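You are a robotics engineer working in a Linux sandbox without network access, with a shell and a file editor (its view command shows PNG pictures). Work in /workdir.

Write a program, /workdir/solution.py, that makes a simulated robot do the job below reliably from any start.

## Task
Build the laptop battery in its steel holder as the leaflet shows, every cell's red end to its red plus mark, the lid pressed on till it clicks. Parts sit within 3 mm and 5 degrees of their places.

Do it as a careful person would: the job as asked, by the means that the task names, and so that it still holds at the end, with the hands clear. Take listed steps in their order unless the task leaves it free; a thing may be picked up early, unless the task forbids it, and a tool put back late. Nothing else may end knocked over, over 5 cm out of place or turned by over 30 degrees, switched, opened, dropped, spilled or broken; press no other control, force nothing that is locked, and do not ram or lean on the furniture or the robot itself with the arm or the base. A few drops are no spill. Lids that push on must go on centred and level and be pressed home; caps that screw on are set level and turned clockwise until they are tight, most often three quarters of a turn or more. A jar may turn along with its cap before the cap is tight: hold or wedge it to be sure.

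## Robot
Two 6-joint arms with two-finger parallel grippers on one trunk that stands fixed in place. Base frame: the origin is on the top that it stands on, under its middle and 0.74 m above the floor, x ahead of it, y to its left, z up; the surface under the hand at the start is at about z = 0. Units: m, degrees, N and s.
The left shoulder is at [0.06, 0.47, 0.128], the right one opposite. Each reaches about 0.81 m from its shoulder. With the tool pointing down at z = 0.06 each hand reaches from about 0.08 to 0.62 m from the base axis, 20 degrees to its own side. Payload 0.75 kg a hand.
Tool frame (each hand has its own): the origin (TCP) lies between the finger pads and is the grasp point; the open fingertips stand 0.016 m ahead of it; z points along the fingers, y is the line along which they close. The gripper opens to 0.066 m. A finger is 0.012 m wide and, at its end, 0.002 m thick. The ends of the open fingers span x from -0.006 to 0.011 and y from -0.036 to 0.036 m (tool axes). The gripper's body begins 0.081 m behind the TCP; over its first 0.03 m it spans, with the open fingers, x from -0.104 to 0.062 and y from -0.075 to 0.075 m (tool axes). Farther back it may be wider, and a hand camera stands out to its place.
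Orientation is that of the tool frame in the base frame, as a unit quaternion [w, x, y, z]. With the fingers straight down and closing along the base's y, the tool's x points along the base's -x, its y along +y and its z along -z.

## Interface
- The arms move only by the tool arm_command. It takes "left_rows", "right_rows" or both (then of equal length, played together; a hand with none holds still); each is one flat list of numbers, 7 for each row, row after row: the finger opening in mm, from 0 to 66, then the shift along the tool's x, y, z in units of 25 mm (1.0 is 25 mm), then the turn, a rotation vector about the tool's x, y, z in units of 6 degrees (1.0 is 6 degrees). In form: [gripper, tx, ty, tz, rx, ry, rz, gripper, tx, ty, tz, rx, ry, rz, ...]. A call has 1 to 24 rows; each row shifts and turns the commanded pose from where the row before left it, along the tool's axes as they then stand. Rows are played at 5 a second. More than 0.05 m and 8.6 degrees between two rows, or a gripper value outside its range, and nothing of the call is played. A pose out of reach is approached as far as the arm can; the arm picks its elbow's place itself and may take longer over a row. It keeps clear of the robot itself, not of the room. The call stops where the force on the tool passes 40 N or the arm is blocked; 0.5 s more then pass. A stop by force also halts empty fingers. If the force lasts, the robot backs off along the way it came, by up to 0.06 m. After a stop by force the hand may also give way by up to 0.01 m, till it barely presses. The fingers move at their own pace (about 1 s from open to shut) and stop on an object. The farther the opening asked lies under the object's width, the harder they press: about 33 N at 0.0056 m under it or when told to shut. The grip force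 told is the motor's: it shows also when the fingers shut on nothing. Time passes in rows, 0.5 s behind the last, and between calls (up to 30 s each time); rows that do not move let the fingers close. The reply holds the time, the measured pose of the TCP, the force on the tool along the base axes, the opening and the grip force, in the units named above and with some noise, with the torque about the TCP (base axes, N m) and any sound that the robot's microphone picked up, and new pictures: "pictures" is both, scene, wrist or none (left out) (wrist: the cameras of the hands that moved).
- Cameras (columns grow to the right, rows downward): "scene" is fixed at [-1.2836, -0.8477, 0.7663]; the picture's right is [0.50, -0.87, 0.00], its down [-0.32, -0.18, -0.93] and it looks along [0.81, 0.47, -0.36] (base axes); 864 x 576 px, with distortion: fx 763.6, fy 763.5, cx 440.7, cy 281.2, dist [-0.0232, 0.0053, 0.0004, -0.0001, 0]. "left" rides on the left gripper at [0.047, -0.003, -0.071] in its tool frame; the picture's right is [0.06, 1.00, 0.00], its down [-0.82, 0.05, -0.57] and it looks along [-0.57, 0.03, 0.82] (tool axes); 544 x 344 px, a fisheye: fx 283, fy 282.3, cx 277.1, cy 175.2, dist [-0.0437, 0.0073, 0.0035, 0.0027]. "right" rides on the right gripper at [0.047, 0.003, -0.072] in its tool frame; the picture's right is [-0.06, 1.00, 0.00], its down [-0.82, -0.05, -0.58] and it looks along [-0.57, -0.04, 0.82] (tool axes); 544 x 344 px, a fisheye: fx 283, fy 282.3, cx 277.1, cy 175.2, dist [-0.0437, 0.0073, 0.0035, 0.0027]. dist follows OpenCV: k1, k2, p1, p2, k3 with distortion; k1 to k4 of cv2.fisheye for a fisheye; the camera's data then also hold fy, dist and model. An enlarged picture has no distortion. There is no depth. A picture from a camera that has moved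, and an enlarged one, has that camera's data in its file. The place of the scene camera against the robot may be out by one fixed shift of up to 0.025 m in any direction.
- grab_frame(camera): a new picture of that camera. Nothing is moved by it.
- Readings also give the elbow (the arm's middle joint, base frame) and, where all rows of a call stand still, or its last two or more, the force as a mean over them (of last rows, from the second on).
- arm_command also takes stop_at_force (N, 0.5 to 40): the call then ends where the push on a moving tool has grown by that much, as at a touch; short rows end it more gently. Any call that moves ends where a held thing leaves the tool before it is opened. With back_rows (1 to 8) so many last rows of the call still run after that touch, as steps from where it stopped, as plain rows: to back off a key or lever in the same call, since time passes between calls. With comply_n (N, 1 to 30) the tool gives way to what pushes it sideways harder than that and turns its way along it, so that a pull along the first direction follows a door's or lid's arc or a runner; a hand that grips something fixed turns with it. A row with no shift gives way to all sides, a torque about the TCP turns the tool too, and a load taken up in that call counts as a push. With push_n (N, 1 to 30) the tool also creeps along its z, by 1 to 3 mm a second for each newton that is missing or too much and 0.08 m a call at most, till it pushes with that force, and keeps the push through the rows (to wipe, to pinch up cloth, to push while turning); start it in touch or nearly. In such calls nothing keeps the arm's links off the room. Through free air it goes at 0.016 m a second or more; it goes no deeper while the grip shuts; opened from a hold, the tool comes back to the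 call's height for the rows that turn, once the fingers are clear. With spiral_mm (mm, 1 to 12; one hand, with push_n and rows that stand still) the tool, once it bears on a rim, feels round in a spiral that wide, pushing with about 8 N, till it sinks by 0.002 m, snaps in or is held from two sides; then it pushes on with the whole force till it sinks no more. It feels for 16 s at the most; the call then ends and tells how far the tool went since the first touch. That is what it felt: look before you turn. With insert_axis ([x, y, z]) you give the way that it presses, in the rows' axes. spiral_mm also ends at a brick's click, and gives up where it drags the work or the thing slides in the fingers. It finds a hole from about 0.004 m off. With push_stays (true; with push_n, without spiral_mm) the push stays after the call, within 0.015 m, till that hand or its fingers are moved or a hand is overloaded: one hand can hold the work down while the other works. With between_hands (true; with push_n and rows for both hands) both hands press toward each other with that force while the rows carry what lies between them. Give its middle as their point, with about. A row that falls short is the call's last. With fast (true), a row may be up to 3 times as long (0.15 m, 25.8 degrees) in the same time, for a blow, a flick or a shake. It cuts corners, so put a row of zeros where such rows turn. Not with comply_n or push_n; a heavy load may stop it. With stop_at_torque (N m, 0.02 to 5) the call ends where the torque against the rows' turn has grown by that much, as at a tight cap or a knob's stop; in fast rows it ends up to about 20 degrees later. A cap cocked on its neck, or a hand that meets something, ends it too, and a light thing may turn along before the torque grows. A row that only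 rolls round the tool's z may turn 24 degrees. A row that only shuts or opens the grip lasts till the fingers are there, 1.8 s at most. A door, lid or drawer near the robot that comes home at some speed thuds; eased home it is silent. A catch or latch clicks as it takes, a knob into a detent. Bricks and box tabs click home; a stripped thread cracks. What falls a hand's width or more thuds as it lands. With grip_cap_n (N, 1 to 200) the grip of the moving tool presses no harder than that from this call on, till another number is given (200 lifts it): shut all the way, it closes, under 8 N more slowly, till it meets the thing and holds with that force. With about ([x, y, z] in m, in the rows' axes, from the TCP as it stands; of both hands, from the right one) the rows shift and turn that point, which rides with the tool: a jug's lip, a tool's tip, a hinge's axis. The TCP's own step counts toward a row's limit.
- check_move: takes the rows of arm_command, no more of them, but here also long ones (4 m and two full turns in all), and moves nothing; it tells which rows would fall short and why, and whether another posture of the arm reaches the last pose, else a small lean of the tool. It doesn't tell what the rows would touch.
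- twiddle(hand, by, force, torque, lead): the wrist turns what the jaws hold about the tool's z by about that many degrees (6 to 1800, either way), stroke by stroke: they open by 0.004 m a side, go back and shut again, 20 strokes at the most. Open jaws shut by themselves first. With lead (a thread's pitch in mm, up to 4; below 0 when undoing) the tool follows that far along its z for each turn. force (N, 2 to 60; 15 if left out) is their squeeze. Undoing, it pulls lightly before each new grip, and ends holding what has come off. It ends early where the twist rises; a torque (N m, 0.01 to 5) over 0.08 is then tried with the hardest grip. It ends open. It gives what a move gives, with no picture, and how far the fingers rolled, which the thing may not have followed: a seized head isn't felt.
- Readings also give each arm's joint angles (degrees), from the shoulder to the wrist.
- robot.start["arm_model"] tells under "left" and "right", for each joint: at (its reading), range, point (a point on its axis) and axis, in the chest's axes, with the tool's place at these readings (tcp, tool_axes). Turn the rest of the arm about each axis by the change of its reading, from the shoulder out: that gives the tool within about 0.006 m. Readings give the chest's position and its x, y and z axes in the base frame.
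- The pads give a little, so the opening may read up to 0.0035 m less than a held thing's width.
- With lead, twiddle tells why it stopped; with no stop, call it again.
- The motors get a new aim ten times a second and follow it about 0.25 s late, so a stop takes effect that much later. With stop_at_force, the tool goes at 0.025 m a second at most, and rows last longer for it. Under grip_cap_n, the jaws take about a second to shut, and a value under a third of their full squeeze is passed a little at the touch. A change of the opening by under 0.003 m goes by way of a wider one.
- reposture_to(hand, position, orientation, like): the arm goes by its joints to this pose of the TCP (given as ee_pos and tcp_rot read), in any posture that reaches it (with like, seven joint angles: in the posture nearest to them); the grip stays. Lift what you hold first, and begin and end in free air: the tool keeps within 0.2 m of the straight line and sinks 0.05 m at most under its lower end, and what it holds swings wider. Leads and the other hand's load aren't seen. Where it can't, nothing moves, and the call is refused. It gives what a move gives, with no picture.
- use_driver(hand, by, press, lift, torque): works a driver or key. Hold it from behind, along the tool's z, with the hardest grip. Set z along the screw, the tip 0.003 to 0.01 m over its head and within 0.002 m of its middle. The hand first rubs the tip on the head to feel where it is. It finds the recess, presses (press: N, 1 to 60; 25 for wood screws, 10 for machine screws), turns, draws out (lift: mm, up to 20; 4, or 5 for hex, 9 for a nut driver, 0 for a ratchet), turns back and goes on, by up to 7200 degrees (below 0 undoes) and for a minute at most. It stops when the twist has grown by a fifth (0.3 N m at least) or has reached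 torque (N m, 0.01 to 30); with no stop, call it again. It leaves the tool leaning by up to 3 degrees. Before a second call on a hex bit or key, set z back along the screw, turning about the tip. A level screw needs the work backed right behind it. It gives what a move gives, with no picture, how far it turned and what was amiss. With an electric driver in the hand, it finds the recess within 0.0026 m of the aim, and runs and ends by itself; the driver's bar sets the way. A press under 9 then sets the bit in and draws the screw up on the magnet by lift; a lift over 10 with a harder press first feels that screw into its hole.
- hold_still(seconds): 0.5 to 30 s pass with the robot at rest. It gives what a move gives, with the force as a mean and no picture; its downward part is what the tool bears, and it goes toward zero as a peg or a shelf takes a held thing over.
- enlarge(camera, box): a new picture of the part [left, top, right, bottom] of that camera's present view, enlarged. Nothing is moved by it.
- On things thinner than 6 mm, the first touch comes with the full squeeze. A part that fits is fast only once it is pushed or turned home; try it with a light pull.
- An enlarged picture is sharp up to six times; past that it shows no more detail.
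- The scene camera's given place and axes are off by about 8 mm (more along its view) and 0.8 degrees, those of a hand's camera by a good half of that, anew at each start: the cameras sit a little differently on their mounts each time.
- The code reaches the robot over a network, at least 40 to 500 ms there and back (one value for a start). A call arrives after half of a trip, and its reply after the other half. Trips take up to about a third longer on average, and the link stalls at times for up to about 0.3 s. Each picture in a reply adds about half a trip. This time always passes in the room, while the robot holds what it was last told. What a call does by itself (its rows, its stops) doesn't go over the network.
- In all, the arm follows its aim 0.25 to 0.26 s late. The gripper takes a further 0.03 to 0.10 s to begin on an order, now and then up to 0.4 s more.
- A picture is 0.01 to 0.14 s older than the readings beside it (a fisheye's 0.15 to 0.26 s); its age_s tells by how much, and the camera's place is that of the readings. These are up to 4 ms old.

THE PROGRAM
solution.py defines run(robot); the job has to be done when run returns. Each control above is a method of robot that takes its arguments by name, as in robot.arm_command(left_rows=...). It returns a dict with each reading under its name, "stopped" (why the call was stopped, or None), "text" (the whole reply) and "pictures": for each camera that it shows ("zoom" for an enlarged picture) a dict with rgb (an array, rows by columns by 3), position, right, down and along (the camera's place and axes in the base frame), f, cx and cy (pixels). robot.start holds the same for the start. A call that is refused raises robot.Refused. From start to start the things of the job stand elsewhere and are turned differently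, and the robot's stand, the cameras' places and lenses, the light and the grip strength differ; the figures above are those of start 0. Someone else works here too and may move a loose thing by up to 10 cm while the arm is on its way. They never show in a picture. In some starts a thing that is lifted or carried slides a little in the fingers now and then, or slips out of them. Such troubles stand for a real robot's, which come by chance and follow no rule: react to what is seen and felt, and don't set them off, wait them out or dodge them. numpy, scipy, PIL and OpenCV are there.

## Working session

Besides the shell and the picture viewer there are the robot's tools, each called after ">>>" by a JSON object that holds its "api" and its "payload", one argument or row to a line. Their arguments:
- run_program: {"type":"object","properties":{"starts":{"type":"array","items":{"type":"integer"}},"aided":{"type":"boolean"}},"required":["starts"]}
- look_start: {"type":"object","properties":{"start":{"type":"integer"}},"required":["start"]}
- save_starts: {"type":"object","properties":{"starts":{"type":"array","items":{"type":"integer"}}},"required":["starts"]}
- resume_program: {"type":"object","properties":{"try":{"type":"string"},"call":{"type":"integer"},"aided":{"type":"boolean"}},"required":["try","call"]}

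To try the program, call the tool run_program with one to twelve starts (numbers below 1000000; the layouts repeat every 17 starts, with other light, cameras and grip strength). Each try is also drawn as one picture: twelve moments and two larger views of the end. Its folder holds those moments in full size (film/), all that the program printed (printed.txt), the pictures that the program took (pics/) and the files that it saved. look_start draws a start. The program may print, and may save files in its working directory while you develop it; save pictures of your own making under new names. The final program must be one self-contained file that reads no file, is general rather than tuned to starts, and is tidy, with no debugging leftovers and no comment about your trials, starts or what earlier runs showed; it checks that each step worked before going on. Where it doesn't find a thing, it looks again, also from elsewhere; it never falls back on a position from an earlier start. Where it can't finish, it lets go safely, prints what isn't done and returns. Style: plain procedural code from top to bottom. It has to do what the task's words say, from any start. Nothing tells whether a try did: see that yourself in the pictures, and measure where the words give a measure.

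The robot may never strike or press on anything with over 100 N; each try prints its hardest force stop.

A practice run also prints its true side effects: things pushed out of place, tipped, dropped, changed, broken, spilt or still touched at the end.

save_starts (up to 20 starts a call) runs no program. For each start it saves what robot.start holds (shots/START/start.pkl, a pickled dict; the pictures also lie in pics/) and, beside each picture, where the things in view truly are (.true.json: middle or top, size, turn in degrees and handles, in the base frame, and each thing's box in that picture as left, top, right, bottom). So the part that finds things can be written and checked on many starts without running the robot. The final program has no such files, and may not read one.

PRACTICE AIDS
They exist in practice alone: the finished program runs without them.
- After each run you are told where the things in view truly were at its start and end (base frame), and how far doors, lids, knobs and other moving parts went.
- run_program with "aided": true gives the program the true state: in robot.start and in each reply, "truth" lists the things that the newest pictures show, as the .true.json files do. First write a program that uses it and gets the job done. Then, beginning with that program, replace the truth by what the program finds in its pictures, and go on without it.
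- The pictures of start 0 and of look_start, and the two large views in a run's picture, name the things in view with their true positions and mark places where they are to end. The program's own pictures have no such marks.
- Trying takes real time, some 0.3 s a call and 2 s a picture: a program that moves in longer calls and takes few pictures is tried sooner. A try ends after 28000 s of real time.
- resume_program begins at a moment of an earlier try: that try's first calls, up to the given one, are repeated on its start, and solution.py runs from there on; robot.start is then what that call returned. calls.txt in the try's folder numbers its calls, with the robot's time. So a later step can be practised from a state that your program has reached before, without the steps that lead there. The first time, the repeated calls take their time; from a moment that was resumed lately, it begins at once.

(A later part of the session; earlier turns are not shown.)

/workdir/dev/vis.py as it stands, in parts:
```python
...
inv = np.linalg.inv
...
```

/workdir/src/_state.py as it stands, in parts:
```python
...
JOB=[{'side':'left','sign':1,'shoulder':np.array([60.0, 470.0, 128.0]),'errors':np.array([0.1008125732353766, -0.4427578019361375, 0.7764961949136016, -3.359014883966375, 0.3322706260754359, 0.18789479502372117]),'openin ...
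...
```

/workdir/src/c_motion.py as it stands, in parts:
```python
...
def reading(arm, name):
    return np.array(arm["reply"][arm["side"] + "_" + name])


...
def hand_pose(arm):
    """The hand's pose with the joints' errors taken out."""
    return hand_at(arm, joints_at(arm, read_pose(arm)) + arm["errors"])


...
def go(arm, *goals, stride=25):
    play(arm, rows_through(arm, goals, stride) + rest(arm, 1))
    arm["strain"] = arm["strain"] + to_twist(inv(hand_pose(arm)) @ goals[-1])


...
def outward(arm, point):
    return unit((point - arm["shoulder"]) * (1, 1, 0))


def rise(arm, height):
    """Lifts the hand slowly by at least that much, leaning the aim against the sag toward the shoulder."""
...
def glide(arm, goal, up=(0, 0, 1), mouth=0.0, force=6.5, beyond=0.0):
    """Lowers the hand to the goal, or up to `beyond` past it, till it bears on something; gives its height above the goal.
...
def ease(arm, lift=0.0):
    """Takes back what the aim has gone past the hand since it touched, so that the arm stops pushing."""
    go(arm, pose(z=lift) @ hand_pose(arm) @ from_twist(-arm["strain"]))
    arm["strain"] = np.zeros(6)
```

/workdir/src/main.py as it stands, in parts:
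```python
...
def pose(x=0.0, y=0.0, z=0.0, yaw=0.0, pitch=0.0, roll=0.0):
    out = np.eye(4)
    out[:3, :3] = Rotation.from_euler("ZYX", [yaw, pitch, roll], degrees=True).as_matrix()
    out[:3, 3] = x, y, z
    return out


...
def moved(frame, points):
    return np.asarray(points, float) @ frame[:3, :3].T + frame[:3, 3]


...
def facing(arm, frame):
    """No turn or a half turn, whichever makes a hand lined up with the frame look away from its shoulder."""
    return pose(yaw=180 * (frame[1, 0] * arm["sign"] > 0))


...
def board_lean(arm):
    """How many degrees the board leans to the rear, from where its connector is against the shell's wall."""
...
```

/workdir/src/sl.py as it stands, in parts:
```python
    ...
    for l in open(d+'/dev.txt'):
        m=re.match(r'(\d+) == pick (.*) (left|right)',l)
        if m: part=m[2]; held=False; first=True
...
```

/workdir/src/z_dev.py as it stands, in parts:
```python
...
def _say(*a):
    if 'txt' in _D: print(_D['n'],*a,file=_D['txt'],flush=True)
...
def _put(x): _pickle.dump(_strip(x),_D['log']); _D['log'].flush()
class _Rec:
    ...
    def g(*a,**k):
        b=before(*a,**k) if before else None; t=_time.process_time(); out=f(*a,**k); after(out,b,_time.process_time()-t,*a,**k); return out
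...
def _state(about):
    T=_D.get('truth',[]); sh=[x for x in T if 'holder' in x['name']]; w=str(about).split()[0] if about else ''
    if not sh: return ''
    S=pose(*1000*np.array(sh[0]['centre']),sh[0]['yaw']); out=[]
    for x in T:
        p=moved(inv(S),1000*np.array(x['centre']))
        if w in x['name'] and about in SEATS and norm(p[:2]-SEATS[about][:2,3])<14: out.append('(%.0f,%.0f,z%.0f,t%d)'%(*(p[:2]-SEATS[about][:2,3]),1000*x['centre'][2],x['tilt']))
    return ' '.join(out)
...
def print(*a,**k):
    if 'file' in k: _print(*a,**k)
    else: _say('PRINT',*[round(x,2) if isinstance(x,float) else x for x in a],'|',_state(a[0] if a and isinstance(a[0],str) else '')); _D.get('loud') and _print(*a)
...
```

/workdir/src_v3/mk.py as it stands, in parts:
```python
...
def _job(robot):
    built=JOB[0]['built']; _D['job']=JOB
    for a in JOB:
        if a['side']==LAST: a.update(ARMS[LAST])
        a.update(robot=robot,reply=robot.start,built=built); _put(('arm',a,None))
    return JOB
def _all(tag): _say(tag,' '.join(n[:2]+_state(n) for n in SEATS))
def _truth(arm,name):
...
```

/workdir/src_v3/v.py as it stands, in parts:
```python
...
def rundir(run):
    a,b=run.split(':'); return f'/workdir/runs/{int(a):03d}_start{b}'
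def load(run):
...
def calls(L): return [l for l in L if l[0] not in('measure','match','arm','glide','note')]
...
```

```bash
cd /workdir/src && grep -n "PRINT board lean" ../runs/026_start18/dev.txt | head -2; sed -n '755,768p' ../runs/026_start18/calls.txt | cut -c1-120; cat > e7.py <<'E'
def _swing(arm,length,stride):
    now=hand_pose(arm); ang=np.degrees(length/norm((now[:3,3]-arm['shoulder'])[:2])); S=pose(*arm['shoulder'])
    go(arm,S@pose(yaw=ang)@inv(S)@now,stride=stride)
def _run(robot):
    arms=_job(robot); arm=arms[0]; H=lambda:arm['things']['holder']; out=[]
    def st(tag):
        p=moved(inv(H()),hand_pose(arm)[:3,3]); f=reading(arm,'contact_force')@H()[:3,:3]
        out.append('%s %.1f,%.1f,%.1f F%.0f %s'%(tag,*p,f[1],_state('board')))
    for trial in range(12):
        lean=board_lean(arm); out.append('L%.1f'%lean)
        sh=arm['things']['shell']; turn=facing(arm,H())
        if trial%3==2:
            arm['opening']=0; g=sh@pose(0,-16,19)@turn; go(arm,pose(z=20)@g); glide(arm,g,force=2,beyond=3); st('touch')
            for k in range(3): arm['reply']=robot.hold_still(seconds=15); out.append(_state('board')[-3:-1])
            ease(arm); rise(arm,25); arm['opening']=66
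        glide(arm,sh@pose(0,-2.5,16)@turn,force=3); st('down')
        sign=np.sign(np.cross((0,0,1),outward(arm,sh[:3,3]))@sh[:3,1])
        for k in range(25):
            y=moved(inv(H()),hand_pose(arm)[:3,3])[1]
            if y<-9.3 or (reading(arm,'contact_force')@H()[:3,1])>4: break
            _swing(arm,-sign*(1.5 if y>-7.5 else 0.8),0.8)
        st('in%d'%k)
        _swing(arm,sign*14,0.6 if trial%2 else 0.3); st('out')
        rise(arm,20); out.append(_state('board')); _say(' | '.join(out)); out.clear()
    _say(board_lean(arm))
E
python3 -W ignore mk.py 26:18 760 e7.py
```

```text
399:764 PRINT board lean 7.75 | (-1,3,z22,t7)
407:793 PRINT board lean 3.11 | (-0,2,z22,t3)
755 980.0 s arm_command
756 981.0 s arm_command
757 982.7 s arm_command
758 985.1 s arm_command
759 986.3 s arm_command
760 987.3 s arm_command
761 987.5 s enlarge
762 991.6 s arm_command
763 992.6 s arm_command
764 992.8 s enlarge
765 995.0 s arm_command
766 996.0 s arm_command
767 997.0 s arm_command
768 998.0 s arm_command
```

>>> {"api": "resume_program", "payload": {
  "try": "026_start18",
  "call": 761,
  "aided": true
}}

```text
start 18: the program ran to its end; ended at 1356 s after 327 calls; force stops 1, the hardest at 40 N; side effects: none; picture: runs/027_start18/film.png
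truly, at the start (base frame, m): steel battery holder middle [0.178, -0.045, 0.009], turned 78.0 degrees; lower battery shell middle [0.251, 0.23, 0.006], turned 87.0 degrees; contact plate middle [0.004, 0.109, 0.014], turned 98.0 degrees; contact plate middle [-0.002, 0.149, 0.014], turned 98.0 degrees; protection board middle [-0.017, 0.235, 0.013], turned 98.0 degrees; lithium cell middle [0.199, -0.37, 0.014], turned 164.0 degrees; lithium cell middle [0.212, -0.322, 0.014], turned -16.0 degrees; lithium cell middle [0.226, -0.274, 0.014], turned 164.0 degrees; lithium cell middle [0.103, -0.343, 0.014], turned 164.0 degrees; lithium cell middle [0.116, -0.295, 0.014], turned 164.0 degrees; lithium cell middle [0.13, -0.247, 0.014], turned -16.0 degrees; battery lid middle [0.165, 0.234, 0.007], turned 90.0 degrees; cell rack middle [0.164, -0.309, 0.004], turned 74.0 degrees
truly, at the end (base frame, m): steel battery holder middle [0.178, -0.045, 0.009], turned 78.0 degrees; lower battery shell middle [0.177, -0.046, 0.018], turned 78.0 degrees; contact plate middle [0.175, -0.082, 0.023], turned 78.0 degrees; contact plate middle [0.189, -0.011, 0.023], turned 78.0 degrees; protection board middle [0.156, -0.041, 0.022], turned 78.0 degrees; lithium cell middle [0.179, -0.119, 0.023], turned 78.0 degrees; lithium cell middle [0.207, 0.021, 0.023], turned 79.0 degrees; lithium cell middle [0.171, -0.044, 0.023], turned 78.0 degrees; lithium cell middle [0.193, -0.049, 0.023], turned 78.0 degrees; lithium cell middle [0.156, -0.114, 0.023], turned 78.0 degrees; lithium cell middle [0.185, 0.026, 0.023], turned 78.0 degrees; battery lid middle [0.165, 0.234, 0.007], turned 90.0 degrees; cell rack middle [0.164, -0.31, 0.004], turned 75.0 degrees; slotted parts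 rack middle [-0.008, 0.201, 0.007], turned 99.0 degrees; leaflet middle [-0.183, -0.052, 0.133], turned 86.0 degrees
CRASH
```

```bash
cd /workdir/src && grep -v "measure\|glide" ../runs/027_start18/dev.txt | cut -c1-330
```

```text
1 TEXT None left hand out of reach, approached as far as the arm can: row 20 (row 20: the arm would meet the other arm; short by 0.022 m and 0.0 degrees)
4 TEXT None left hand out of reach, approached as far as the arm can: row 1 (row 1: the arm would meet the other arm; short by 0.012 m and 0.0 degrees)
5 TEXT None left hand out of reach, approached as far as the arm can: row 1 (row 1: the arm would meet the other arm; short by 0.014 m and 0.0 degrees)
6 TEXT None left hand out of reach, approached as far as the arm can: row 1 (row 1: the arm would meet the other arm; short by 0.013 m and 0.0 degrees)
7 TEXT None left hand out of reach, approached as far as the arm can: row 1 (row 1: the arm would meet the other arm; short by 0.013 m and 0.0 degrees)
8 TEXT None left hand out of reach, approached as far as the arm can: row 1 (row 1: the arm would meet the other arm; short by 0.013 m and 0.0 degrees)
9 TEXT None left hand out of reach, approached as far as the arm can: row 1 (row 1: the arm would meet the other arm; short by 0.013 m and 0.0 degrees)
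10 TEXT None left hand out of reach, approached as far as the arm can: row 1 (row 1: the arm would meet the other arm; short by 0.013 m and 0.0 degrees)
11 TEXT None left hand out of reach, approached as far as the arm can: row 1 (row 1: the arm would meet the other arm; short by 0.013 m and 0.0 degrees)
12 TEXT None left hand out of reach, approached as far as the arm can: row 1 (row 1: the arm would meet the other arm; short by 0.014 m and 0.0 degrees)
13 TEXT None left hand out of reach, approached as far as the arm can: row 1 (row 1: the arm would meet the other arm; short by 0.013 m and 0.0 degrees)
14 TEXT None left hand out of reach, approached as far as the arm can: row 1 (row 1: the arm would meet the other arm; short by 0.014 m and 0.0 degrees)
15 TEXT None left hand out of reach, approached as far as the arm can: row 1 (row 1: the arm would meet the other arm; short by 0.012 m and 0.0 degrees)
16 TEXT None left hand out of reach, approached as far as the arm can: row 1 (row 1: the arm would meet the other arm; short by 0.013 m and 0.0 degrees)
17 TEXT None left hand out of reach, approached as far as the arm can: row 1 (row 1: the arm would meet the other arm; short by 0.013 m and 0.0 degrees)
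18 TEXT None left hand out of reach, approached as far as the arm can: row 1 (row 1: the arm would meet the other arm; short by 0.013 m and 0.0 degrees)
19 TEXT None left hand out of reach, approached as far as the arm can: row 1 (row 1: the arm would meet the other arm; short by 0.012 m and 0.0 degrees)
20 TEXT None left hand out of reach, approached as far as the arm can: row 1 (row 1: the arm would meet the other arm; short by 0.013 m and 0.0 degrees)
21 TEXT None left hand out of reach, approached as far as the arm can: row 1 (row 1: the arm would meet the other arm; short by 0.012 m and 0.0 degrees)
22 TEXT None left hand out of reach, approached as far as the arm can: row 1 (row 1: the arm would meet the other arm; short by 0.013 m and 0.0 degrees)
23 TEXT None left hand out of reach, approached as far as the arm can: row 1 (row 1: the arm would meet the other arm; short by 0.013 m and 0.0 degrees)
24 TEXT None left hand out of reach, approached as far as the arm can: row 1 (row 1: the arm would meet the other arm; short by 0.013 m and 0.0 degrees)
25 TEXT None left hand out of reach, approached as far as the arm can: row 1 (row 1: the arm would meet the other arm; short by 0.013 m and 0.0 degrees)
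26 TEXT None left hand out of reach, approached as far as the arm can: row 1 (row 1: the arm would meet the other arm; short by 0.013 m and 0.0 degrees)
27 TEXT None left hand out of reach, approached as far as the arm can: row 1 (row 1: the arm would meet the other arm; short by 0.013 m and 0.0 degrees)
28 TEXT None left hand out of reach, approached as far as the arm can: row 1 (row 1: the arm would meet the other arm; short by 0.013 m and 0.0 degrees)
29 TEXT None left hand out of reach, approached as far as the arm can: row 1 (row 1: the arm would meet the other arm; short by 0.013 m and 0.0 degrees)
30 TEXT None left hand out of reach, approached as far as the arm can: row 1 (row 1: the arm would meet the other arm; short by 0.013 m and 0.0 degrees)
31 TEXT None left hand out of reach, approached as far as the arm can: row 1 (row 1: the arm would meet the other arm; short by 0.013 m and 0.0 degrees)
32 TEXT None left hand out of reach, approached as far as the arm can: row 1 (row 1: the arm would meet the other arm; short by 0.013 m and 0.0 degrees)
33 TEXT None left hand out of reach, approached as far as the arm can: row 1 (row 1: the arm would meet the other arm; short by 0.013 m and 0.0 degrees)
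34 TEXT None left hand out of reach, approached as far as the arm can: row 1 (row 1: the arm would meet the other arm; short by 0.013 m and 0.0 degrees)
35 TEXT None left hand out of reach, approached as far as the arm can: row 1 (row 1: the arm would meet the other arm; short by 0.012 m and 0.0 degrees)
36 TEXT None left hand out of reach, approached as far as the arm can: row 1 (row 1: the arm would meet the other arm; short by 0.012 m and 0.0 degrees)
37 TEXT None left hand out of reach, approached as far as the arm can: row 1 (row 1: the arm would meet the other arm; short by 0.013 m and 0.0 degrees)
38 TEXT None left hand out of reach, approached as far as the arm can: row 1 (row 1: the arm would meet the other arm; short by 0.013 m and 0.0 degrees)
39 TEXT None left hand out of reach, approached as far as the arm can: row 1 (row 1: the arm would meet the other arm; short by 0.012 m and 0.0 degrees)
40 TEXT None left hand out of reach, approached as far as the arm can: row 1 (row 1: the arm would meet the other arm; short by 0.012 m and 0.0 degrees)
41 TEXT None left hand out of reach, approached as far as the arm can: row 1 (row 1: the arm would meet the other arm; short by 0.012 m and 0.0 degrees)
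42 TEXT None left hand out of reach, approached as far as the arm can: row 1 (row 1: the arm would meet the other arm; short by 0.012 m and 0.0 degrees)
43 TEXT None left hand out of reach, approached as far as the arm can: row 1 (row 1: the arm would meet the other arm; short by 0.013 m and 0.0 degrees)
44 TEXT None left hand out of reach, approached as far as the arm can: row 1 (row 1: the arm would meet the other arm; short by 0.013 m and 0.0 degrees)
45 TEXT None left hand out of reach, approached as far as the arm can: row 1 (row 1: the arm would meet the other arm; short by 0.013 m and 0.0 degrees)
46 TEXT None left hand out of reach, approached as far as the arm can: row 1 (row 1: the arm would meet the other arm; short by 0.012 m and 0.0 degrees)
47 TEXT None left hand out of reach, approached as far as the arm can: row 1 (row 1: the arm would meet the other arm; short by 0.013 m and 0.0 degrees)
48 TEXT None left hand out of reach, approached as far as the arm can: row 1 (row 1: the arm would meet the other arm; short by 0.012 m and 0.0 degrees)
49 TEXT None left hand out of reach, approached as far as the arm can: row 1 (row 1: the arm would meet the other arm; short by 0.012 m and 0.0 degrees)
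51 TEXT None left hand out of reach, approached as far as the arm can: row 1 (row 1: the arm would meet the other arm; short by 0.025 m and 1.0 degrees)
57 TEXT None left hand out of reach, approached as far as the arm can: row 3 (row 3: the arm would meet the other arm; short by 0.003 m and 0.0 degrees)
58 TEXT None left hand out of reach, approached as far as the arm can: row 1 (row 1: the arm would meet the other arm; short by 0.006 m and 0.0 degrees)
58 L5.6 | down 35.9,15.6,66.3 F5 (-1,3,z22,t7) | in0 35.9,15.6,66.3 F5 (-1,3,z22,t7) | out 37.9,20.3,60.0 F1 (-1,3,z22,t7) | (-1,3,z22,t7)
59 TEXT None left hand out of reach, approached as far as the arm can: row 1 (row 1: the arm would meet the other arm; short by 0.004 m and 0.0 degrees)
62 TEXT None left hand out of reach, approached as far as the arm can: row 1 (row 1: the arm would meet the other arm; short by 0.012 m and 1.0 degrees)
63 TEXT None left hand out of reach, approached as far as the arm can: row 1 (row 1: the arm would meet the other arm; short by 0.013 m and 1.0 degrees)
64 TEXT None left hand out of reach, approached as far as the arm can: row 1 (row 1: the arm would meet the other arm; short by 0.013 m and 1.0 degrees)
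65 TEXT None left hand out of reach, approached as far as the arm can: row 1 (row 1: the arm would meet the other arm; short by 0.012 m and 1.0 degrees)
66 TEXT None left hand out of reach, approached as far as the arm can: row 1 (row 1: the arm would meet the other arm; short by 0.013 m and 1.0 degrees)
67 TEXT None left hand out of reach, approached as far as the arm can: row 1 (row 1: the arm would meet the other arm; short by 0.025 m and 1.0 degrees)
68 TEXT None left hand out of reach, approached as far as the arm can: row 1 (row 1: the arm would meet the other arm; short by 0.025 m and 1.0 degrees)
69 TEXT None left hand out of reach, approached as far as the arm can: row 1 (row 1: the arm would meet the other arm; short by 0.024 m and 1.0 degrees)
70 TEXT None left hand out of reach, approached as far as the arm can: row 1 (row 1: the arm would meet the other arm; short by 0.024 m and 1.0 degrees)
71 TEXT None left hand out of reach, approached as far as the arm can: row 1 (row 1: the arm would meet the other arm; short by 0.025 m and 1.0 degrees)
72 TEXT None left hand out of reach, approached as far as the arm can: row 1 (row 1: the arm would meet the other arm; short by 0.024 m and 1.0 degrees)
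73 TEXT None left hand out of reach, approached as far as the arm can: row 1 (row 1: the arm would meet the other arm; short by 0.025 m and 1.0 degrees)
74 TEXT None left hand out of reach, approached as far as the arm can: row 1 (row 1: the arm would meet the other arm; short by 0.024 m and 1.0 degrees)
75 TEXT None left hand out of reach, approached as far as the arm can: row 1 (row 1: the arm would meet the other arm; short by 0.026 m and 1.0 degrees)
76 TEXT None left hand out of reach, approached as far as the arm can: row 1 (row 1: the arm would meet the other arm; short by 0.025 m and 1.0 degrees)
77 TEXT None left hand out of reach, approached as far as the arm can: row 1 (row 1: the arm would meet the other arm; short by 0.026 m and 1.0 degrees)
78 TEXT None left hand out of reach, approached as far as the arm can: row 1 (row 1: the arm would meet the other arm; short by 0.024 m and 1.0 degrees)
79 TEXT None left hand out of reach, approached as far as the arm can: row 1 (row 1: the arm would meet the other arm; short by 0.025 m and 1.0 degrees)
80 TEXT None left hand out of reach, approached as far as the arm can: row 1 (row 1: the arm would meet the other arm; short by 0.024 m and 1.0 degrees)
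81 TEXT None left hand out of reach, approached as far as the arm can: row 1 (row 1: the arm would meet the other arm; short by 0.023 m and 1.0 degrees)
82 TEXT None left hand out of reach, approached as far as the arm can: row 1 (row 1: the arm would meet the other arm; short by 0.025 m and 1.0 degrees)
83 TEXT None left hand out of reach, approached as far as the arm can: row 1 (row 1: the arm would meet the other arm; short by 0.025 m and 1.0 degrees)
84 TEXT None left hand out of reach, approached as far as the arm can: row 1 (row 1: the arm would meet the other arm; short by 0.024 m and 1.0 degrees)
85 TEXT None left hand out of reach, approached as far as the arm can: row 1 (row 1: the arm would meet the other arm; short by 0.026 m and 1.0 degrees)
86 TEXT None left hand out of reach, approached as far as the arm can: row 1 (row 1: the arm would meet the other arm; short by 0.024 m and 1.0 degrees)
87 TEXT None left hand out of reach, approached as far as the arm can: row 1 (row 1: the arm would meet the other arm; short by 0.025 m and 1.0 degrees)
88 TEXT None left hand out of reach, approached as far as the arm can: row 1 (row 1: the arm would meet the other arm; short by 0.024 m and 1.0 degrees)
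89 TEXT None left hand out of reach, approached as far as the arm can: row 1 (row 1: the arm would meet the other arm; short by 0.023 m and 1.0 degrees)
90 TEXT None left hand out of reach, approached as far as the arm can: row 1 (row 1: the arm would meet the other arm; short by 0.024 m and 1.0 degrees)
91 TEXT None left hand out of reach, approached as far as the arm can: row 1 (row 1: the arm would meet the other arm; short by 0.024 m and 1.0 degrees)
92 TEXT None left hand out of reach, approached as far as the arm can: row 1 (row 1: the arm would meet the other arm; short by 0.024 m and 1.0 degrees)
93 TEXT None left hand out of reach, approached as far as the arm can: row 1 (row 1: the arm would meet the other arm; short by 0.025 m and 1.0 degrees)
95 TEXT None left hand out of reach, approached as far as the arm can: row 1 (row 1: the arm would meet the other arm; short by 0.021 m and 1.0 degrees)
96 TEXT None left hand out of reach, approached as far as the arm can: row 1 (row 1: the arm would meet the other arm; short by 0.024 m and 2.0 degrees)
97 TEXT None left hand out of reach, approached as far as the arm can: row 1 (row 1: the arm would meet the other arm; short by 0.023 m and 2.0 degrees)
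98 TEXT None left hand out of reach, approached as far as the arm can: row 1 (row 1: the arm would meet the other arm; short by 0.023 m and 2.0 degrees)
99 TEXT None left hand out of reach, approached as far as the arm can: row 1 (row 1: the arm would meet the other arm; short by 0.023 m and 2.0 degrees)
100 TEXT None left hand out of reach, approached as far as the arm can: row 1 (row 1: the arm would meet the other arm; short by 0.024 m and 2.0 degrees)
101 TEXT None left hand out of reach, approached as far as the arm can: row 1 (row 1: the arm would meet the other arm; short by 0.024 m and 2.0 degrees)
102 TEXT None left hand out of reach, approached as far as the arm can: row 1 (row 1: the arm would meet the other arm; short by 0.024 m and 2.0 degrees)
103 TEXT None left hand out of reach, approached as far as the arm can: row 1 (row 1: the arm would meet the other arm; short by 0.023 m and 2.0 degrees)
104 TEXT None left hand out of reach, approached as far as the arm can: row 1 (row 1: the arm would meet the other arm; short by 0.023 m and 2.0 degrees)
105 TEXT None left hand out of reach, approached as far as the arm can: row 1 (row 1: the arm would meet the other arm; short by 0.023 m and 2.0 degrees)
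106 TEXT None left hand out of reach, approached as far as the arm can: row 1 (row 1: the arm would meet the other arm; short by 0.023 m and 2.0 degrees)
107 TEXT None left hand out of reach, approached as far as the arm can: row 1 (row 1: the arm would meet the other arm; short by 0.023 m and 2.0 degrees)
108 TEXT None left hand out of reach, approached as far as the arm can: row 1 (row 1: the arm would meet the other arm; short by 0.023 m and 2.0 degrees)
109 TEXT None left hand out of reach, approached as far as the arm can: row 1 (row 1: the arm would meet the other arm; short by 0.022 m and 2.0 degrees)
< truncated lines 100-204 >
... the other arm; short by 0.014 m and 1.0 degrees) | the right wrist leant on something, up to 16 N
258 TEXT None left hand out of reach, approached as far as the arm can: row 1 (row 1: the arm would meet the other arm; short by 0.014 m and 1.0 degrees) | the right wrist leant on something, up to 16 N
259 TEXT None left hand out of reach, approached as far as the arm can: row 1 (row 1: the arm would meet the other arm; short by 0.015 m and 1.0 degrees) | the right wrist leant on something, up to 16 N
260 TEXT None left hand out of reach, approached as far as the arm can: row 1 (row 1: the arm would meet the other arm; short by 0.013 m and 1.0 degrees) | the right wrist leant on something, up to 16 N
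261 TEXT None left hand out of reach, approached as far as the arm can: row 1 (row 1: the arm would meet the other arm; short by 0.014 m and 1.0 degrees) | the right wrist leant on something, up to 16 N
262 TEXT None left hand out of reach, approached as far as the arm can: row 1 (row 1: the arm would meet the other arm; short by 0.014 m and 1.0 degrees) | the right wrist leant on something, up to 16 N
263 TEXT None left hand out of reach, approached as far as the arm can: row 1 (row 1: the arm would meet the other arm; short by 0.014 m and 1.0 degrees) | the right wrist leant on something, up to 16 N
264 TEXT None left hand out of reach, approached as far as the arm can: row 1 (row 1: the arm would meet the other arm; short by 0.014 m and 1.0 degrees) | the right wrist leant on something, up to 16 N
265 TEXT None left hand out of reach, approached as far as the arm can: row 1 (row 1: the arm would meet the other arm; short by 0.013 m and 1.0 degrees) | the right wrist leant on something, up to 16 N
266 TEXT None left hand out of reach, approached as far as the arm can: row 1 (row 1: the arm would meet the other arm; short by 0.014 m and 1.0 degrees) | the right wrist leant on something, up to 16 N
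267 TEXT None left hand out of reach, approached as far as the arm can: row 1 (row 1: the arm would meet the other arm; short by 0.014 m and 1.0 degrees) | the right wrist leant on something, up to 16 N
268 TEXT None left hand out of reach, approached as far as the arm can: row 1 (row 1: the arm would meet the other arm; short by 0.014 m and 1.0 degrees) | the right wrist leant on something, up to 16 N
269 TEXT None left hand out of reach, approached as far as the arm can: row 1 (row 1: the arm would meet the other arm; short by 0.013 m and 1.0 degrees) | the right wrist leant on something, up to 16 N
270 TEXT None left hand out of reach, approached as far as the arm can: row 1 (row 1: the arm would meet the other arm; short by 0.014 m and 1.0 degrees) | the right wrist leant on something, up to 16 N
271 TEXT None left hand out of reach, approached as far as the arm can: row 1 (row 1: the arm would meet the other arm; short by 0.014 m and 1.0 degrees) | the right wrist leant on something, up to 16 N
272 TEXT None left hand out of reach, approached as far as the arm can: row 1 (row 1: the arm would meet the other arm; short by 0.014 m and 1.0 degrees) | the right wrist leant on something, up to 16 N
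273 TEXT None left hand out of reach, approached as far as the arm can: row 1 (row 1: the arm would meet the other arm; short by 0.013 m and 1.0 degrees) | the right wrist leant on something, up to 16 N
274 TEXT None left hand out of reach, approached as far as the arm can: row 1 (row 1: the arm would meet the other arm; short by 0.014 m and 1.0 degrees) | the right wrist leant on something, up to 16 N
275 TEXT None left hand out of reach, approached as far as the arm can: row 1 (row 1: the arm would meet the other arm; short by 0.014 m and 1.0 degrees) | the right wrist leant on something, up to 16 N
276 TEXT None left hand out of reach, approached as far as the arm can: row 1 (row 1: the arm would meet the other arm; short by 0.013 m and 1.0 degrees) | the right wrist leant on something, up to 16 N
277 TEXT None left hand out of reach, approached as far as the arm can: row 1 (row 1: the arm would meet the other arm; short by 0.013 m and 1.0 degrees) | the right wrist leant on something, up to 16 N
278 TEXT None left hand out of reach, approached as far as the arm can: row 1 (row 1: the arm would meet the other arm; short by 0.013 m and 1.0 degrees) | the right wrist leant on something, up to 16 N
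279 TEXT None left hand out of reach, approached as far as the arm can: row 1 (row 1: the arm would meet the other arm; short by 0.013 m and 1.0 degrees) | the right wrist leant on something, up to 16 N
280 TEXT None left hand out of reach, approached as far as the arm can: row 1 (row 1: the arm would meet the other arm; short by 0.014 m and 1.0 degrees) | the right wrist leant on something, up to 16 N
281 TEXT None left hand out of reach, approached as far as the arm can: row 1 (row 1: the arm would meet the other arm; short by 0.014 m and 1.0 degrees) | the right wrist leant on something, up to 16 N
282 TEXT None left hand out of reach, approached as far as the arm can: row 1 (row 1: the arm would meet the other arm; short by 0.014 m and 1.0 degrees) | the right wrist leant on something, up to 16 N
283 TEXT None left hand out of reach, approached as far as the arm can: row 1 (row 1: the arm would meet the other arm; short by 0.014 m and 1.0 degrees) | the right wrist leant on something, up to 16 N
284 TEXT None left hand out of reach, approached as far as the arm can: row 1 (row 1: the arm would meet the other arm; short by 0.014 m and 1.0 degrees) | the right wrist leant on something, up to 16 N
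285 TEXT None left hand out of reach, approached as far as the arm can: row 1 (row 1: the arm would meet the other arm; short by 0.014 m and 1.0 degrees) | the right wrist leant on something, up to 16 N
286 TEXT None left hand out of reach, approached as far as the arm can: row 1 (row 1: the arm would meet the other arm; short by 0.013 m and 1.0 degrees) | the right wrist leant on something, up to 16 N
287 TEXT None left hand out of reach, approached as far as the arm can: row 1 (row 1: the arm would meet the other arm; short by 0.014 m and 1.0 degrees) | the right wrist leant on something, up to 16 N
288 TEXT None left hand out of reach, approached as far as the arm can: row 1 (row 1: the arm would meet the other arm; short by 0.013 m and 1.0 degrees) | the right wrist leant on something, up to 16 N
289 TEXT None left hand out of reach, approached as far as the arm can: row 1 (row 1: the arm would meet the other arm; short by 0.014 m and 1.0 degrees) | the right wrist leant on something, up to 16 N
290 TEXT None left hand out of reach, approached as far as the arm can: row 1 (row 1: the arm would meet the other arm; short by 0.013 m and 1.0 degrees) | the right wrist leant on something, up to 16 N
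291 TEXT None left hand out of reach, approached as far as the arm can: row 1 (row 1: the arm would meet the other arm; short by 0.013 m and 1.0 degrees) | the right wrist leant on something, up to 16 N
292 TEXT None left hand out of reach, approached as far as the arm can: row 1 (row 1: the arm would meet the other arm; short by 0.014 m and 1.0 degrees) | the right wrist leant on something, up to 16 N
293 TEXT None left hand out of reach, approached as far as the arm can: row 1 (row 1: the arm would meet the other arm; short by 0.013 m and 1.0 degrees) | the right wrist leant on something, up to 16 N
294 TEXT None left hand out of reach, approached as far as the arm can: row 1 (row 1: the arm would meet the other arm; short by 0.014 m and 1.0 degrees) | the right wrist leant on something, up to 16 N
295 TEXT None left hand out of reach, approached as far as the arm can: row 1 (row 1: the arm would meet the other arm; short by 0.013 m and 1.0 degrees) | the right wrist leant on something, up to 16 N
296 TEXT None left hand out of reach, approached as far as the arm can: row 1 (row 1: the arm would meet the other arm; short by 0.013 m and 1.0 degrees) | the right wrist leant on something, up to 16 N
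297 TEXT None left hand out of reach, approached as far as the arm can: row 1 (row 1: the arm would meet the other arm; short by 0.014 m and 1.0 degrees) | the right wrist leant on something, up to 16 N
298 TEXT None left hand out of reach, approached as far as the arm can: row 1 (row 1: the arm would meet the other arm; short by 0.013 m and 1.0 degrees) | the right wrist leant on something, up to 16 N
299 TEXT None left hand out of reach, approached as far as the arm can: row 1 (row 1: the arm would meet the other arm; short by 0.013 m and 1.0 degrees) | the right wrist leant on something, up to 16 N
300 TEXT None left hand out of reach, approached as far as the arm can: row 1 (row 1: the arm would meet the other arm; short by 0.013 m and 1.0 degrees) | the right wrist leant on something, up to 16 N
301 TEXT None left hand out of reach, approached as far as the arm can: row 1 (row 1: the arm would meet the other arm; short by 0.013 m and 1.0 degrees) | the right wrist leant on something, up to 16 N
302 TEXT None left hand out of reach, approached as far as the arm can: row 1 (row 1: the arm would meet the other arm; short by 0.013 m and 1.0 degrees) | the right wrist leant on something, up to 16 N
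303 TEXT None left hand out of reach, approached as far as the arm can: row 1 (row 1: the arm would meet the other arm; short by 0.013 m and 1.0 degrees) | the right wrist leant on something, up to 16 N
304 TEXT None left hand out of reach, approached as far as the arm can: row 1 (row 1: the arm would meet the other arm; short by 0.013 m and 1.0 degrees) | the right wrist leant on something, up to 16 N
305 TEXT None left hand out of reach, approached as far as the arm can: row 1 (row 1: the arm would meet the other arm; short by 0.013 m and 1.0 degrees) | the right wrist leant on something, up to 16 N
306 TEXT None left hand out of reach, approached as far as the arm can: row 1 (row 1: the arm would meet the other arm; short by 0.013 m and 1.0 degrees) | the right wrist leant on something, up to 16 N
307 TEXT None left hand out of reach, approached as far as the arm can: row 1 (row 1: the arm would meet the other arm; short by 0.013 m and 1.0 degrees) | the right wrist leant on something, up to 16 N
308 TEXT None left hand out of reach, approached as far as the arm can: row 1 (row 1: the arm would meet the other arm; short by 0.013 m and 1.0 degrees) | the right wrist leant on something, up to 16 N
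309 TEXT None left hand out of reach, approached as far as the arm can: row 1 (row 1: the arm would meet the other arm; short by 0.013 m and 1.0 degrees) | the right wrist leant on something, up to 16 N
310 TEXT None left hand out of reach, approached as far as the arm can: row 1 (row 1: the arm would meet the other arm; short by 0.013 m and 1.0 degrees) | the right wrist leant on something, up to 16 N
311 TEXT None left hand out of reach, approached as far as the arm can: row 1 (row 1: the arm would meet the other arm; short by 0.012 m and 1.0 degrees) | the right wrist leant on something, up to 16 N
312 TEXT None left hand out of reach, approached as far as the arm can: row 1 (row 1: the arm would meet the other arm; short by 0.013 m and 1.0 degrees) | the right wrist leant on something, up to 16 N
313 TEXT None left hand out of reach, approached as far as the arm can: row 1 (row 1: the arm would meet the other arm; short by 0.013 m and 1.0 degrees) | the right wrist leant on something, up to 16 N
314 TEXT None left hand out of reach, approached as far as the arm can: row 1 (row 1: the arm would meet the other arm; short by 0.014 m and 1.0 degrees) | the right wrist leant on something, up to 16 N
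315 TEXT None left hand out of reach, approached as far as the arm can: row 1 (row 1: the arm would meet the other arm; short by 0.013 m and 1.0 degrees) | the right wrist leant on something, up to 16 N
316 TEXT None left hand out of reach, approached as far as the arm can: row 1 (row 1: the arm would meet the other arm; short by 0.013 m and 1.0 degrees) | the right wrist leant on something, up to 16 N
317 TEXT None left hand out of reach, approached as far as the arm can: row 1 (row 1: the arm would meet the other arm; short by 0.013 m and 1.0 degrees) | the right wrist leant on something, up to 16 N
318 TEXT None left hand out of reach, approached as far as the arm can: row 1 (row 1: the arm would meet the other arm; short by 0.013 m and 1.0 degrees) | the right wrist leant on something, up to 16 N
319 TEXT None left hand out of reach, approached as far as the arm can: row 1 (row 1: the arm would meet the other arm; short by 0.013 m and 1.0 degrees) | the right wrist leant on something, up to 16 N
320 TEXT None left hand out of reach, approached as far as the arm can: row 1 (row 1: the arm would meet the other arm; short by 0.014 m and 1.0 degrees) | the right wrist leant on something, up to 16 N
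321 TEXT None left hand out of reach, approached as far as the arm can: row 1 (row 1: the arm would meet the other arm; short by 0.014 m and 1.0 degrees) | the right wrist leant on something, up to 16 N
322 TEXT None left hand out of reach, approached as far as the arm can: row 1 (row 1: the arm would meet the other arm; short by 0.013 m and 1.0 degrees) | the right wrist leant on something, up to 16 N
323 TEXT None left hand out of reach, approached as far as the arm can: row 1 (row 1: the arm would meet the other arm; short by 0.012 m and 1.0 degrees) | the right wrist leant on something, up to 16 N
324 TEXT None left hand out of reach, approached as far as the arm can: row 1 (row 1: the arm would meet the other arm; short by 0.013 m and 1.0 degrees) | the right wrist leant on something, up to 16 N
325 TEXT None the right wrist leant on something, up to 17 N
326 TEXT None the right wrist leant on something, up to 14 N
327 Traceback (most recent call last):
  File "solution.py", line 1220, in run
    try: _run(_Rec(robot))
         ~~~~^^^^^^^^^^^^^
  File "solution.py", line 1264, in _run
    rise(arm,20); out.append(_state('board')); _say(' | '.join(out)); out.clear()
    ~~~~^^^^^^^^
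  File "solution.py", line 457, in rise
    go(arm, pose(*5 * outward(arm, start[:3, 3]) + (0, 0, 14)) @ start, pose(*6 * outward(arm, start[:3, 3]) + (0, 0, height + 14)) @ start, stride=6)
    ~~^^^^^^^^^^^^^^^^^^^^^^^^^^^^^^^^^^^^^^^^^^^^^^^^^^^^^^^^^^^^^^^^^^^^^^^^^^^^^^^^^^^^^^^^^^^^^^^^^^^^^^^^^^^^^^^^^^^^^^^^^^^^^^^^^^^^^^^^^^^^^^^^
  File "solution.py", line 441, in go
    play(arm, rows_through(arm, goals, stride) + rest(arm, 1))
    ~~~~^^^^^^^^^^^^^^^^^^^^^^^^^^^^^^^^^^^^^^^^^^^^^^^^^^^^^^
  File "solution.py", line 433, in play
    raise RuntimeError(arm["reply"]["stopped"])

327 END sh(-1,1,z18,t0) pl(-1,0,z23,t0) pl(-1,1,z23,t0) bo(-1,3,z22,t7) ce(-1,2,z23,t0) ce(-0,1,z23,t1) ce(0,1,z23,t0) ce(-2,1,z23,t0) ce(-1,1,z23,t34) ce(0,-0,z23,t11) li
```

```bash
cd /workdir/src && python3 - <<'E'
s=open('mk.py').read()
s=s.replace("""built=built); _put(('arm',a,None))
    return JOB""","""built=built); _put(('arm',a,None))
    JOB.sort(key=lambda a:hand_pose(a)[2,3])
    return JOB""")
open('mk.py','w').write(s)
E
cat ../runs/026_*/dev.txt | grep TEXT | sed -E 's/^[0-9]+ //; s/[0-9.]+/N/g; s/left|right/S/g' | cut -c1-170 | sort | uniq -c | sort -rn | head -20; python3 -W ignore mk.py 26:18 760 e7.py
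```

```text
    291 TEXT None S hand out of reach, approached as far as the arm can: row N (row N: the arm would meet the robot's body; short by N m and N degrees)
     11 TEXT stopped in row N (S hand): the held thing S the tool; the commanded pose is now the measured one stopped in row N (S hand): the held thing S the tool; the commanded 
      5 TEXT None heard: snap
```

>>> {"api": "resume_program", "payload": {
  "try": "026_start18",
  "call": 761,
  "aided": true
}}

```text
start 18: the program ran to its end; ended at 1914 s after 608 calls; force stops 0; side effects: none; picture: runs/028_start18/film.png
truly, at the start (base frame, m): steel battery holder middle [0.178, -0.045, 0.009], turned 78.0 degrees; lower battery shell middle [0.251, 0.23, 0.006], turned 87.0 degrees; contact plate middle [0.004, 0.109, 0.014], turned 98.0 degrees; contact plate middle [-0.002, 0.149, 0.014], turned 98.0 degrees; protection board middle [-0.017, 0.235, 0.013], turned 98.0 degrees; lithium cell middle [0.199, -0.37, 0.014], turned 164.0 degrees; lithium cell middle [0.212, -0.322, 0.014], turned -16.0 degrees; lithium cell middle [0.226, -0.274, 0.014], turned 164.0 degrees; lithium cell middle [0.103, -0.343, 0.014], turned 164.0 degrees; lithium cell middle [0.116, -0.295, 0.014], turned 164.0 degrees; lithium cell middle [0.13, -0.247, 0.014], turned -16.0 degrees; battery lid middle [0.165, 0.234, 0.007], turned 90.0 degrees; cell rack middle [0.164, -0.309, 0.004], turned 74.0 degrees
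truly, at the end (base frame, m): steel battery holder middle [0.178, -0.045, 0.009], turned 78.0 degrees; lower battery shell middle [0.178, -0.046, 0.018], turned 78.0 degrees; contact plate middle [0.176, -0.082, 0.023], turned 78.0 degrees; contact plate middle [0.191, -0.012, 0.023], turned 78.0 degrees; protection board middle [0.157, -0.042, 0.023], turned 78.0 degrees; lithium cell middle [0.179, -0.12, 0.023], turned 78.0 degrees; lithium cell middle [0.208, 0.021, 0.023], turned 79.0 degrees; lithium cell middle [0.172, -0.044, 0.023], turned 78.0 degrees; lithium cell middle [0.194, -0.05, 0.023], turned 78.0 degrees; lithium cell middle [0.157, -0.115, 0.023], turned 78.0 degrees; lithium cell middle [0.187, 0.026, 0.023], turned 78.0 degrees; battery lid middle [0.165, 0.234, 0.007], turned 90.0 degrees; cell rack middle [0.164, -0.31, 0.004], turned 75.0 degrees; slotted parts rack middle [-0.008, 0.201, 0.007], turned 99.0 degrees; leaflet middle [-0.183, -0.052, 0.133], turned 86.0 degrees
```

```bash
cd /workdir/src && grep -v "measure\|glide\|TEXT" ../runs/028_start18/dev.txt | cut -c1-300 | head -20; grep -c "robot's body" ../runs/026_*/dev.txt | tr '\n' ' '
```

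```text
39 L7.6 | down 0.4,-2.2,26.8 F-0 (-1,3,z22,t7) | in14 -0.7,-9.4,24.7 F2 (-0,2,z23,t6) | out -1.2,-5.7,23.4 F-1 (-1,3,z23,t0) | (-1,3,z23,t0)
80 L0.1 | down 0.5,-2.4,28.3 F-0 (-1,3,z23,t0) | in13 -2.0,-9.3,24.8 F1 (-1,2,z23,t6) | out -2.1,-8.2,24.2 F-2 (-0,2,z23,t5) | (-1,3,z22,t1)
143 L1.1 | touch 1.3,-16.0,31.6 F0 (-1,3,z22,t1) | t1 | t1 | t1 | down 0.2,-1.8,27.6 F1 (-1,3,z22,t1) | in14 -2.6,-9.6,24.5 F1 (-1,2,z23,t6) | out -3.3,-5.5,24.2 F-1 (-1,2,z23,t0) | (-1,2,z23,t0)
183 L-0.1 | down 0.5,-2.1,27.1 F-0 (-1,2,z23,t0) | in12 -2.8,-5.7,24.0 F4 (-1,2,z22,t1) | out -4.7,-5.4,22.4 F-0 (-1,2,z22,t1) | (-1,2,z22,t1)
223 L1.4 | down -0.2,-2.0,28.5 F0 (-1,2,z22,t1) | in13 -3.1,-9.3,25.5 F2 (-1,2,z23,t6) | out -2.4,-7.2,24.6 F-2 (-1,3,z22,t1) | (-1,2,z22,t0)
279 L0.3 | touch 0.1,-16.2,32.2 F-1 (-1,2,z22,t0) | t0 | t0 | t0 | down -1.7,-3.1,28.2 F-0 (-2,3,z22,t0) | in8 -1.9,-9.5,26.7 F-0 (-1,2,z23,t6) | out -2.1,-1.3,26.6 F-1 (-2,3,z23,t0) | (-2,3,z23,t0)
329 L-0.1 | down -0.9,-3.6,27.3 F0 (-2,3,z23,t0) | in22 -2.6,-9.3,24.7 F5 (-1,2,z23,t5) | out -2.8,-9.0,24.8 F-1 (-1,2,z23,t5) | (-1,2,z22,t2)
378 L2.0 | down -0.4,-2.9,27.4 F-1 (-1,2,z22,t2) | in21 -3.1,-9.2,24.6 F4 (-1,2,z23,t2) | out -2.9,-9.2,24.4 F-0 (-1,2,z23,t2) | (-1,2,z22,t1)
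444 L1.1 | touch 0.5,-16.2,32.1 F-0 (-1,2,z22,t1) | t1 | t1 | t1 | down -1.1,-2.9,26.7 F-0 (-1,2,z22,t1) | in15 -3.0,-9.3,24.8 F3 (-1,1,z23,t6) | out -4.8,-6.0,22.6 F-1 (-1,2,z22,t1) | (-1,2,z22,t0)
497 L0.3 | down -1.0,-2.3,27.6 F0 (-1,2,z22,t0) | in24 -3.3,-9.1,24.7 F4 (-1,1,z23,t3) | out -3.7,-9.3,24.5 F0 (-1,2,z23,t3) | (-1,2,z22,t2)
539 L2.3 | down 0.3,-2.2,28.1 F-0 (-1,2,z22,t2) | in15 -4.4,-9.4,24.9 F3 (-1,1,z23,t5) | out -4.0,-8.2,24.7 F-2 (-1,2,z23,t6) | (-1,2,z22,t1)
605 L1.1 | touch -0.7,-16.6,31.9 F-1 (-1,2,z22,t1) | t1 | t1 | t1 | down -1.0,-2.5,27.9 F-0 (-1,2,z22,t1) | in15 -3.0,-9.3,25.0 F2 (-1,1,z23,t6) | out -4.7,-5.0,23.3 F0 (-1,2,z23,t0) | (-1,2,z23,t0)
608 0.0317834356893032
608 END sh(-1,-0,z18,t0) pl(-0,-1,z23,t0) pl(-1,-1,z23,t0) bo(-1,2,z23,t0) ce(-1,-0,z23,t0) ce(-0,0,z23,t0) ce(-0,-0,z23,t0) ce(-2,0,z23,t0) ce(-2,-1,z23,t34) ce(-1,-0,z23,t15) li
../runs/026_start17/dev.txt:0 ../runs/026_start18/dev.txt:0 ../runs/026_start19/dev.txt:0 ../runs/026_start20/dev.txt:1 ../runs/026_start21/dev.txt:0 ../runs/026_start22/dev.txt:0 ../runs/026_start23/dev.txt:0 ../runs/026_start24/dev.txt:0 ../runs/026_start25/dev.txt:290 ../runs/026_start26/dev.txt:0 ../runs/026_start27/dev.txt:0 ../runs/026_start28/dev.txt:0 
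```

```bash
cd /workdir/src && cat > ld.py <<'E'
# lid: truth (shell frame) and belief at end of glide, before release, after release
from v import *
import re
for run in sys.argv[1:]:
    L=load(run); C=calls(L); D=open(rundir(run)+'/dev.txt').read().split('\n')
    i=[k for k,l in enumerate(D) if '== pick lid' in l]
    if not i: continue
    D=D[i[-1]:]; g=[int(l.split()[0]) for l in D if ' glide ' in l]; o=[int(l.split()[0]) for l in D if 'opening (66' in l]
    if len(g)<2 or not o: continue
    print(run,[l.split('lid 1')[1][:38] for l in D if 'measure lid' in l][2:5])
    def st(n):
        T=C[n][2]['truth']; f=lambda w:[x for x in T if w in x['name']]
        s=f('shell')[0]; S=pose(*1000*np.array(s['centre']),s['yaw']); l=f('lid')[0]
        return '%d:(%.1f,%.1f,z%.0f,y%d,t%d) bo%s pl%s'%(n,*moved(inv(S),1000*np.array(l['centre']))[:2],1000*l['centre'][2],(l['yaw']-s['yaw']+90)%180-90,l['tilt'],[x['tilt'] for x in f('board')],[x['tilt'] for x in f('plate')])
    print('   ',st(g[1]),st(o[0]-2),st(o[0]-1),st(o[0]),st(o[0]+1))
E
python3 -W ignore ld.py 26:17 26:18 26:19 26:21 26:28; python3 -W ignore hs.py 26:28 1428 1436 shell,board,lid,plate
```

```text
26:17 [' 0.99 [-1.   0.   0.4 -0.4 -0.1 -0.1] ', ' 1.00 [ 0.1 -0.   0.1 -0.2 -0.  -0. ] ', ' 1.00 [-0.  -0.  -0.  -0.1 -0.  -0. ] ']
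    1118:(1.6,-1.5,z33,y0,t1) bo[1] pl[0, 0] 1166:(1.9,-0.6,z34,y1,t1) bo[4] pl[0, 0] 1167:(1.9,-0.6,z34,y1,t1) bo[5] pl[0, 0] 1168:(-0.3,-1.0,z29,y1,t0) bo[6] pl[0, 0] 1169:(-0.3,-1.0,z29,y1,t0) bo[6] pl[0, 0]
26:18 [' 0.89 [-0.5  0.   0.5  0.4  0.4 -0.2] ', ' 1.00 [ 0.   0.   0.   0.2 -0.   0. ] ', ' 1.00 [ 0.   0.   0.   0.1 -0.   0. ] ']
    904:(-1.2,0.8,z35,y0,t1) bo[3] pl[0, 0] 912:(-1.2,0.8,z36,y-1,t0) bo[3] pl[0, 0] 913:(1.0,0.2,z33,y0,t0) bo[3] pl[0, 0] 914:(0.0,0.0,z29,y-1,t0) bo[3] pl[0, 0] 915:(0.0,0.0,z29,y-1,t0) bo[3] pl[0, 0]
26:19 [' 0.90 [-0.4  0.   0.3 -0.1 -0.1 -0.1] ', ' 0.98 [ 0.  -0.  -3.8 -0.1  0.1 -0. ] ', ' 0.98 [ 0.  -0.  -0.2 -0.1 -0.1  0. ] ']
    986:(1.8,1.3,z35,y0,t1) bo[2] pl[0, 0] 990:(-0.2,1.0,z35,y0,t1) bo[2] pl[0, 0] 991:(-1.1,0.8,z35,y0,t1) bo[2] pl[0, 0] 992:(1.0,0.2,z29,y0,t0) bo[3] pl[0, 0] 993:(1.0,0.2,z29,y0,t0) bo[3] pl[0, 0]
26:21 [' 0.99 [-1.5  0.1  0.7 -0.5  0.1 -0.1] ', ' 1.00 [ 0.  -0.   0.1 -0.1 -0.1 -0. ] ', ' 0.99 [-0.  -0.  -0.1 -0.1  0.1 -0. ] ']
    1469:(0.7,-1.2,z35,y0,t1) bo[2] pl[0, 0] 1477:(0.0,0.0,z36,y0,t1) bo[3] pl[0, 0] 1478:(1.9,-0.6,z34,y0,t1) bo[3] pl[0, 0] 1479:(0.0,0.0,z29,y0,t0) bo[4] pl[0, 0] 1480:(0.0,0.0,z29,y0,t0) bo[4] pl[0, 0]
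26:28 [' 0.93 [-0.4  0.   0.4 -0.   0.1 -0. ] ', ' 0.99 [ 0.   0.   0.1  0.  -0.  -0. ] ', ' 0.99 [ 0.  -0.   0.  -0.1  0.  -0. ] ']
    1428:(0.0,0.0,z35,y0,t1) bo[2] pl[0, 0] 1431:(1.2,-0.8,z34,y0,t1) bo[2] pl[0, 0] 1432:(2.3,-1.6,z33,y0,t1) bo[2] pl[0, 0] 1433:(-1.0,-0.2,z29,y0,t0) bo[7] pl[5, 0] 1434:(-1.0,-0.2,z29,y0,t0) bo[7] pl[5, 0]
1428 -1.1 -1.1 33.6 F 1 -1 0 g58.2 sh(-1.0,-0.2,z18,t0) pl(-36.7,-5.1,z23,t0) pl(35.7,-5.3,z23,t0) bo(-1.1,21.2,z22,t2) li(-1.0,-0.2,z35,t1)
1429 -1.0 -1.1 33.4 F 0 1 1 g58.2 sh(-1.0,-0.2,z18,t0) pl(-36.7,-5.1,z23,t0) pl(35.7,-5.3,z23,t0) bo(-1.1,21.2,z22,t2) li(-1.0,-0.2,z34,t1)
1430 -0.8 -1.1 33.1 F 0 -0 0 g58.2 sh(-1.0,-0.2,z18,t0) pl(-36.7,-5.1,z23,t0) pl(35.7,-5.3,z23,t0) bo(-1.1,21.2,z22,t2) li(0.2,-1.0,z34,t1)
1431 -0.6 -1.0 32.8 F 1 -1 -0 g58.2 sh(-1.0,-0.2,z18,t0) pl(-36.7,-5.1,z23,t0) pl(35.7,-5.3,z23,t0) bo(-1.1,21.2,z22,t2) li(0.2,-1.0,z34,t1)
1432 1.2 -2.0 31.7 F 3 -1 -0 g58.2 sh(-1.0,-0.2,z18,t0) pl(-36.7,-5.1,z23,t0) pl(35.7,-5.3,z23,t0) bo(-1.1,21.2,z22,t2) li(1.4,-1.8,z33,t1)
1433 -0.1 -2.2 31.3 F -0 0 -1 g66.0 sh(0.0,0.0,z18,t0) pl(-36.7,-5.1,z23,t5) pl(35.7,-5.3,z22,t0) bo(-0.1,21.4,z22,t7) li(-1.0,-0.2,z29,t0)
1434 -4.0 -2.3 60.3 F 1 1 -1 g66.0 sh(0.0,0.0,z18,t0) pl(-36.7,-5.1,z23,t5) pl(35.7,-5.3,z22,t0) bo(-0.1,21.4,z22,t7) li(-1.0,-0.2,z29,t0)
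1435 41.8 -2.7 59.8 F -3 0 -1 g66.0 sh(0.0,0.0,z18,t0) pl(-36.7,-5.1,z23,t5) pl(35.7,-5.3,z22,t0) bo(-0.1,21.4,z22,t7) li(-1.0,-0.2,z29,t0)
1436 42.0 -2.7 59.9 F -2 -0 -0 g66.0 sh(0.0,0.0,z18,t0) pl(-36.7,-5.1,z23,t5) pl(35.7,-5.3,z22,t0) bo(-0.1,21.4,z22,t7) li(-1.0,-0.2,z29,t0)
```

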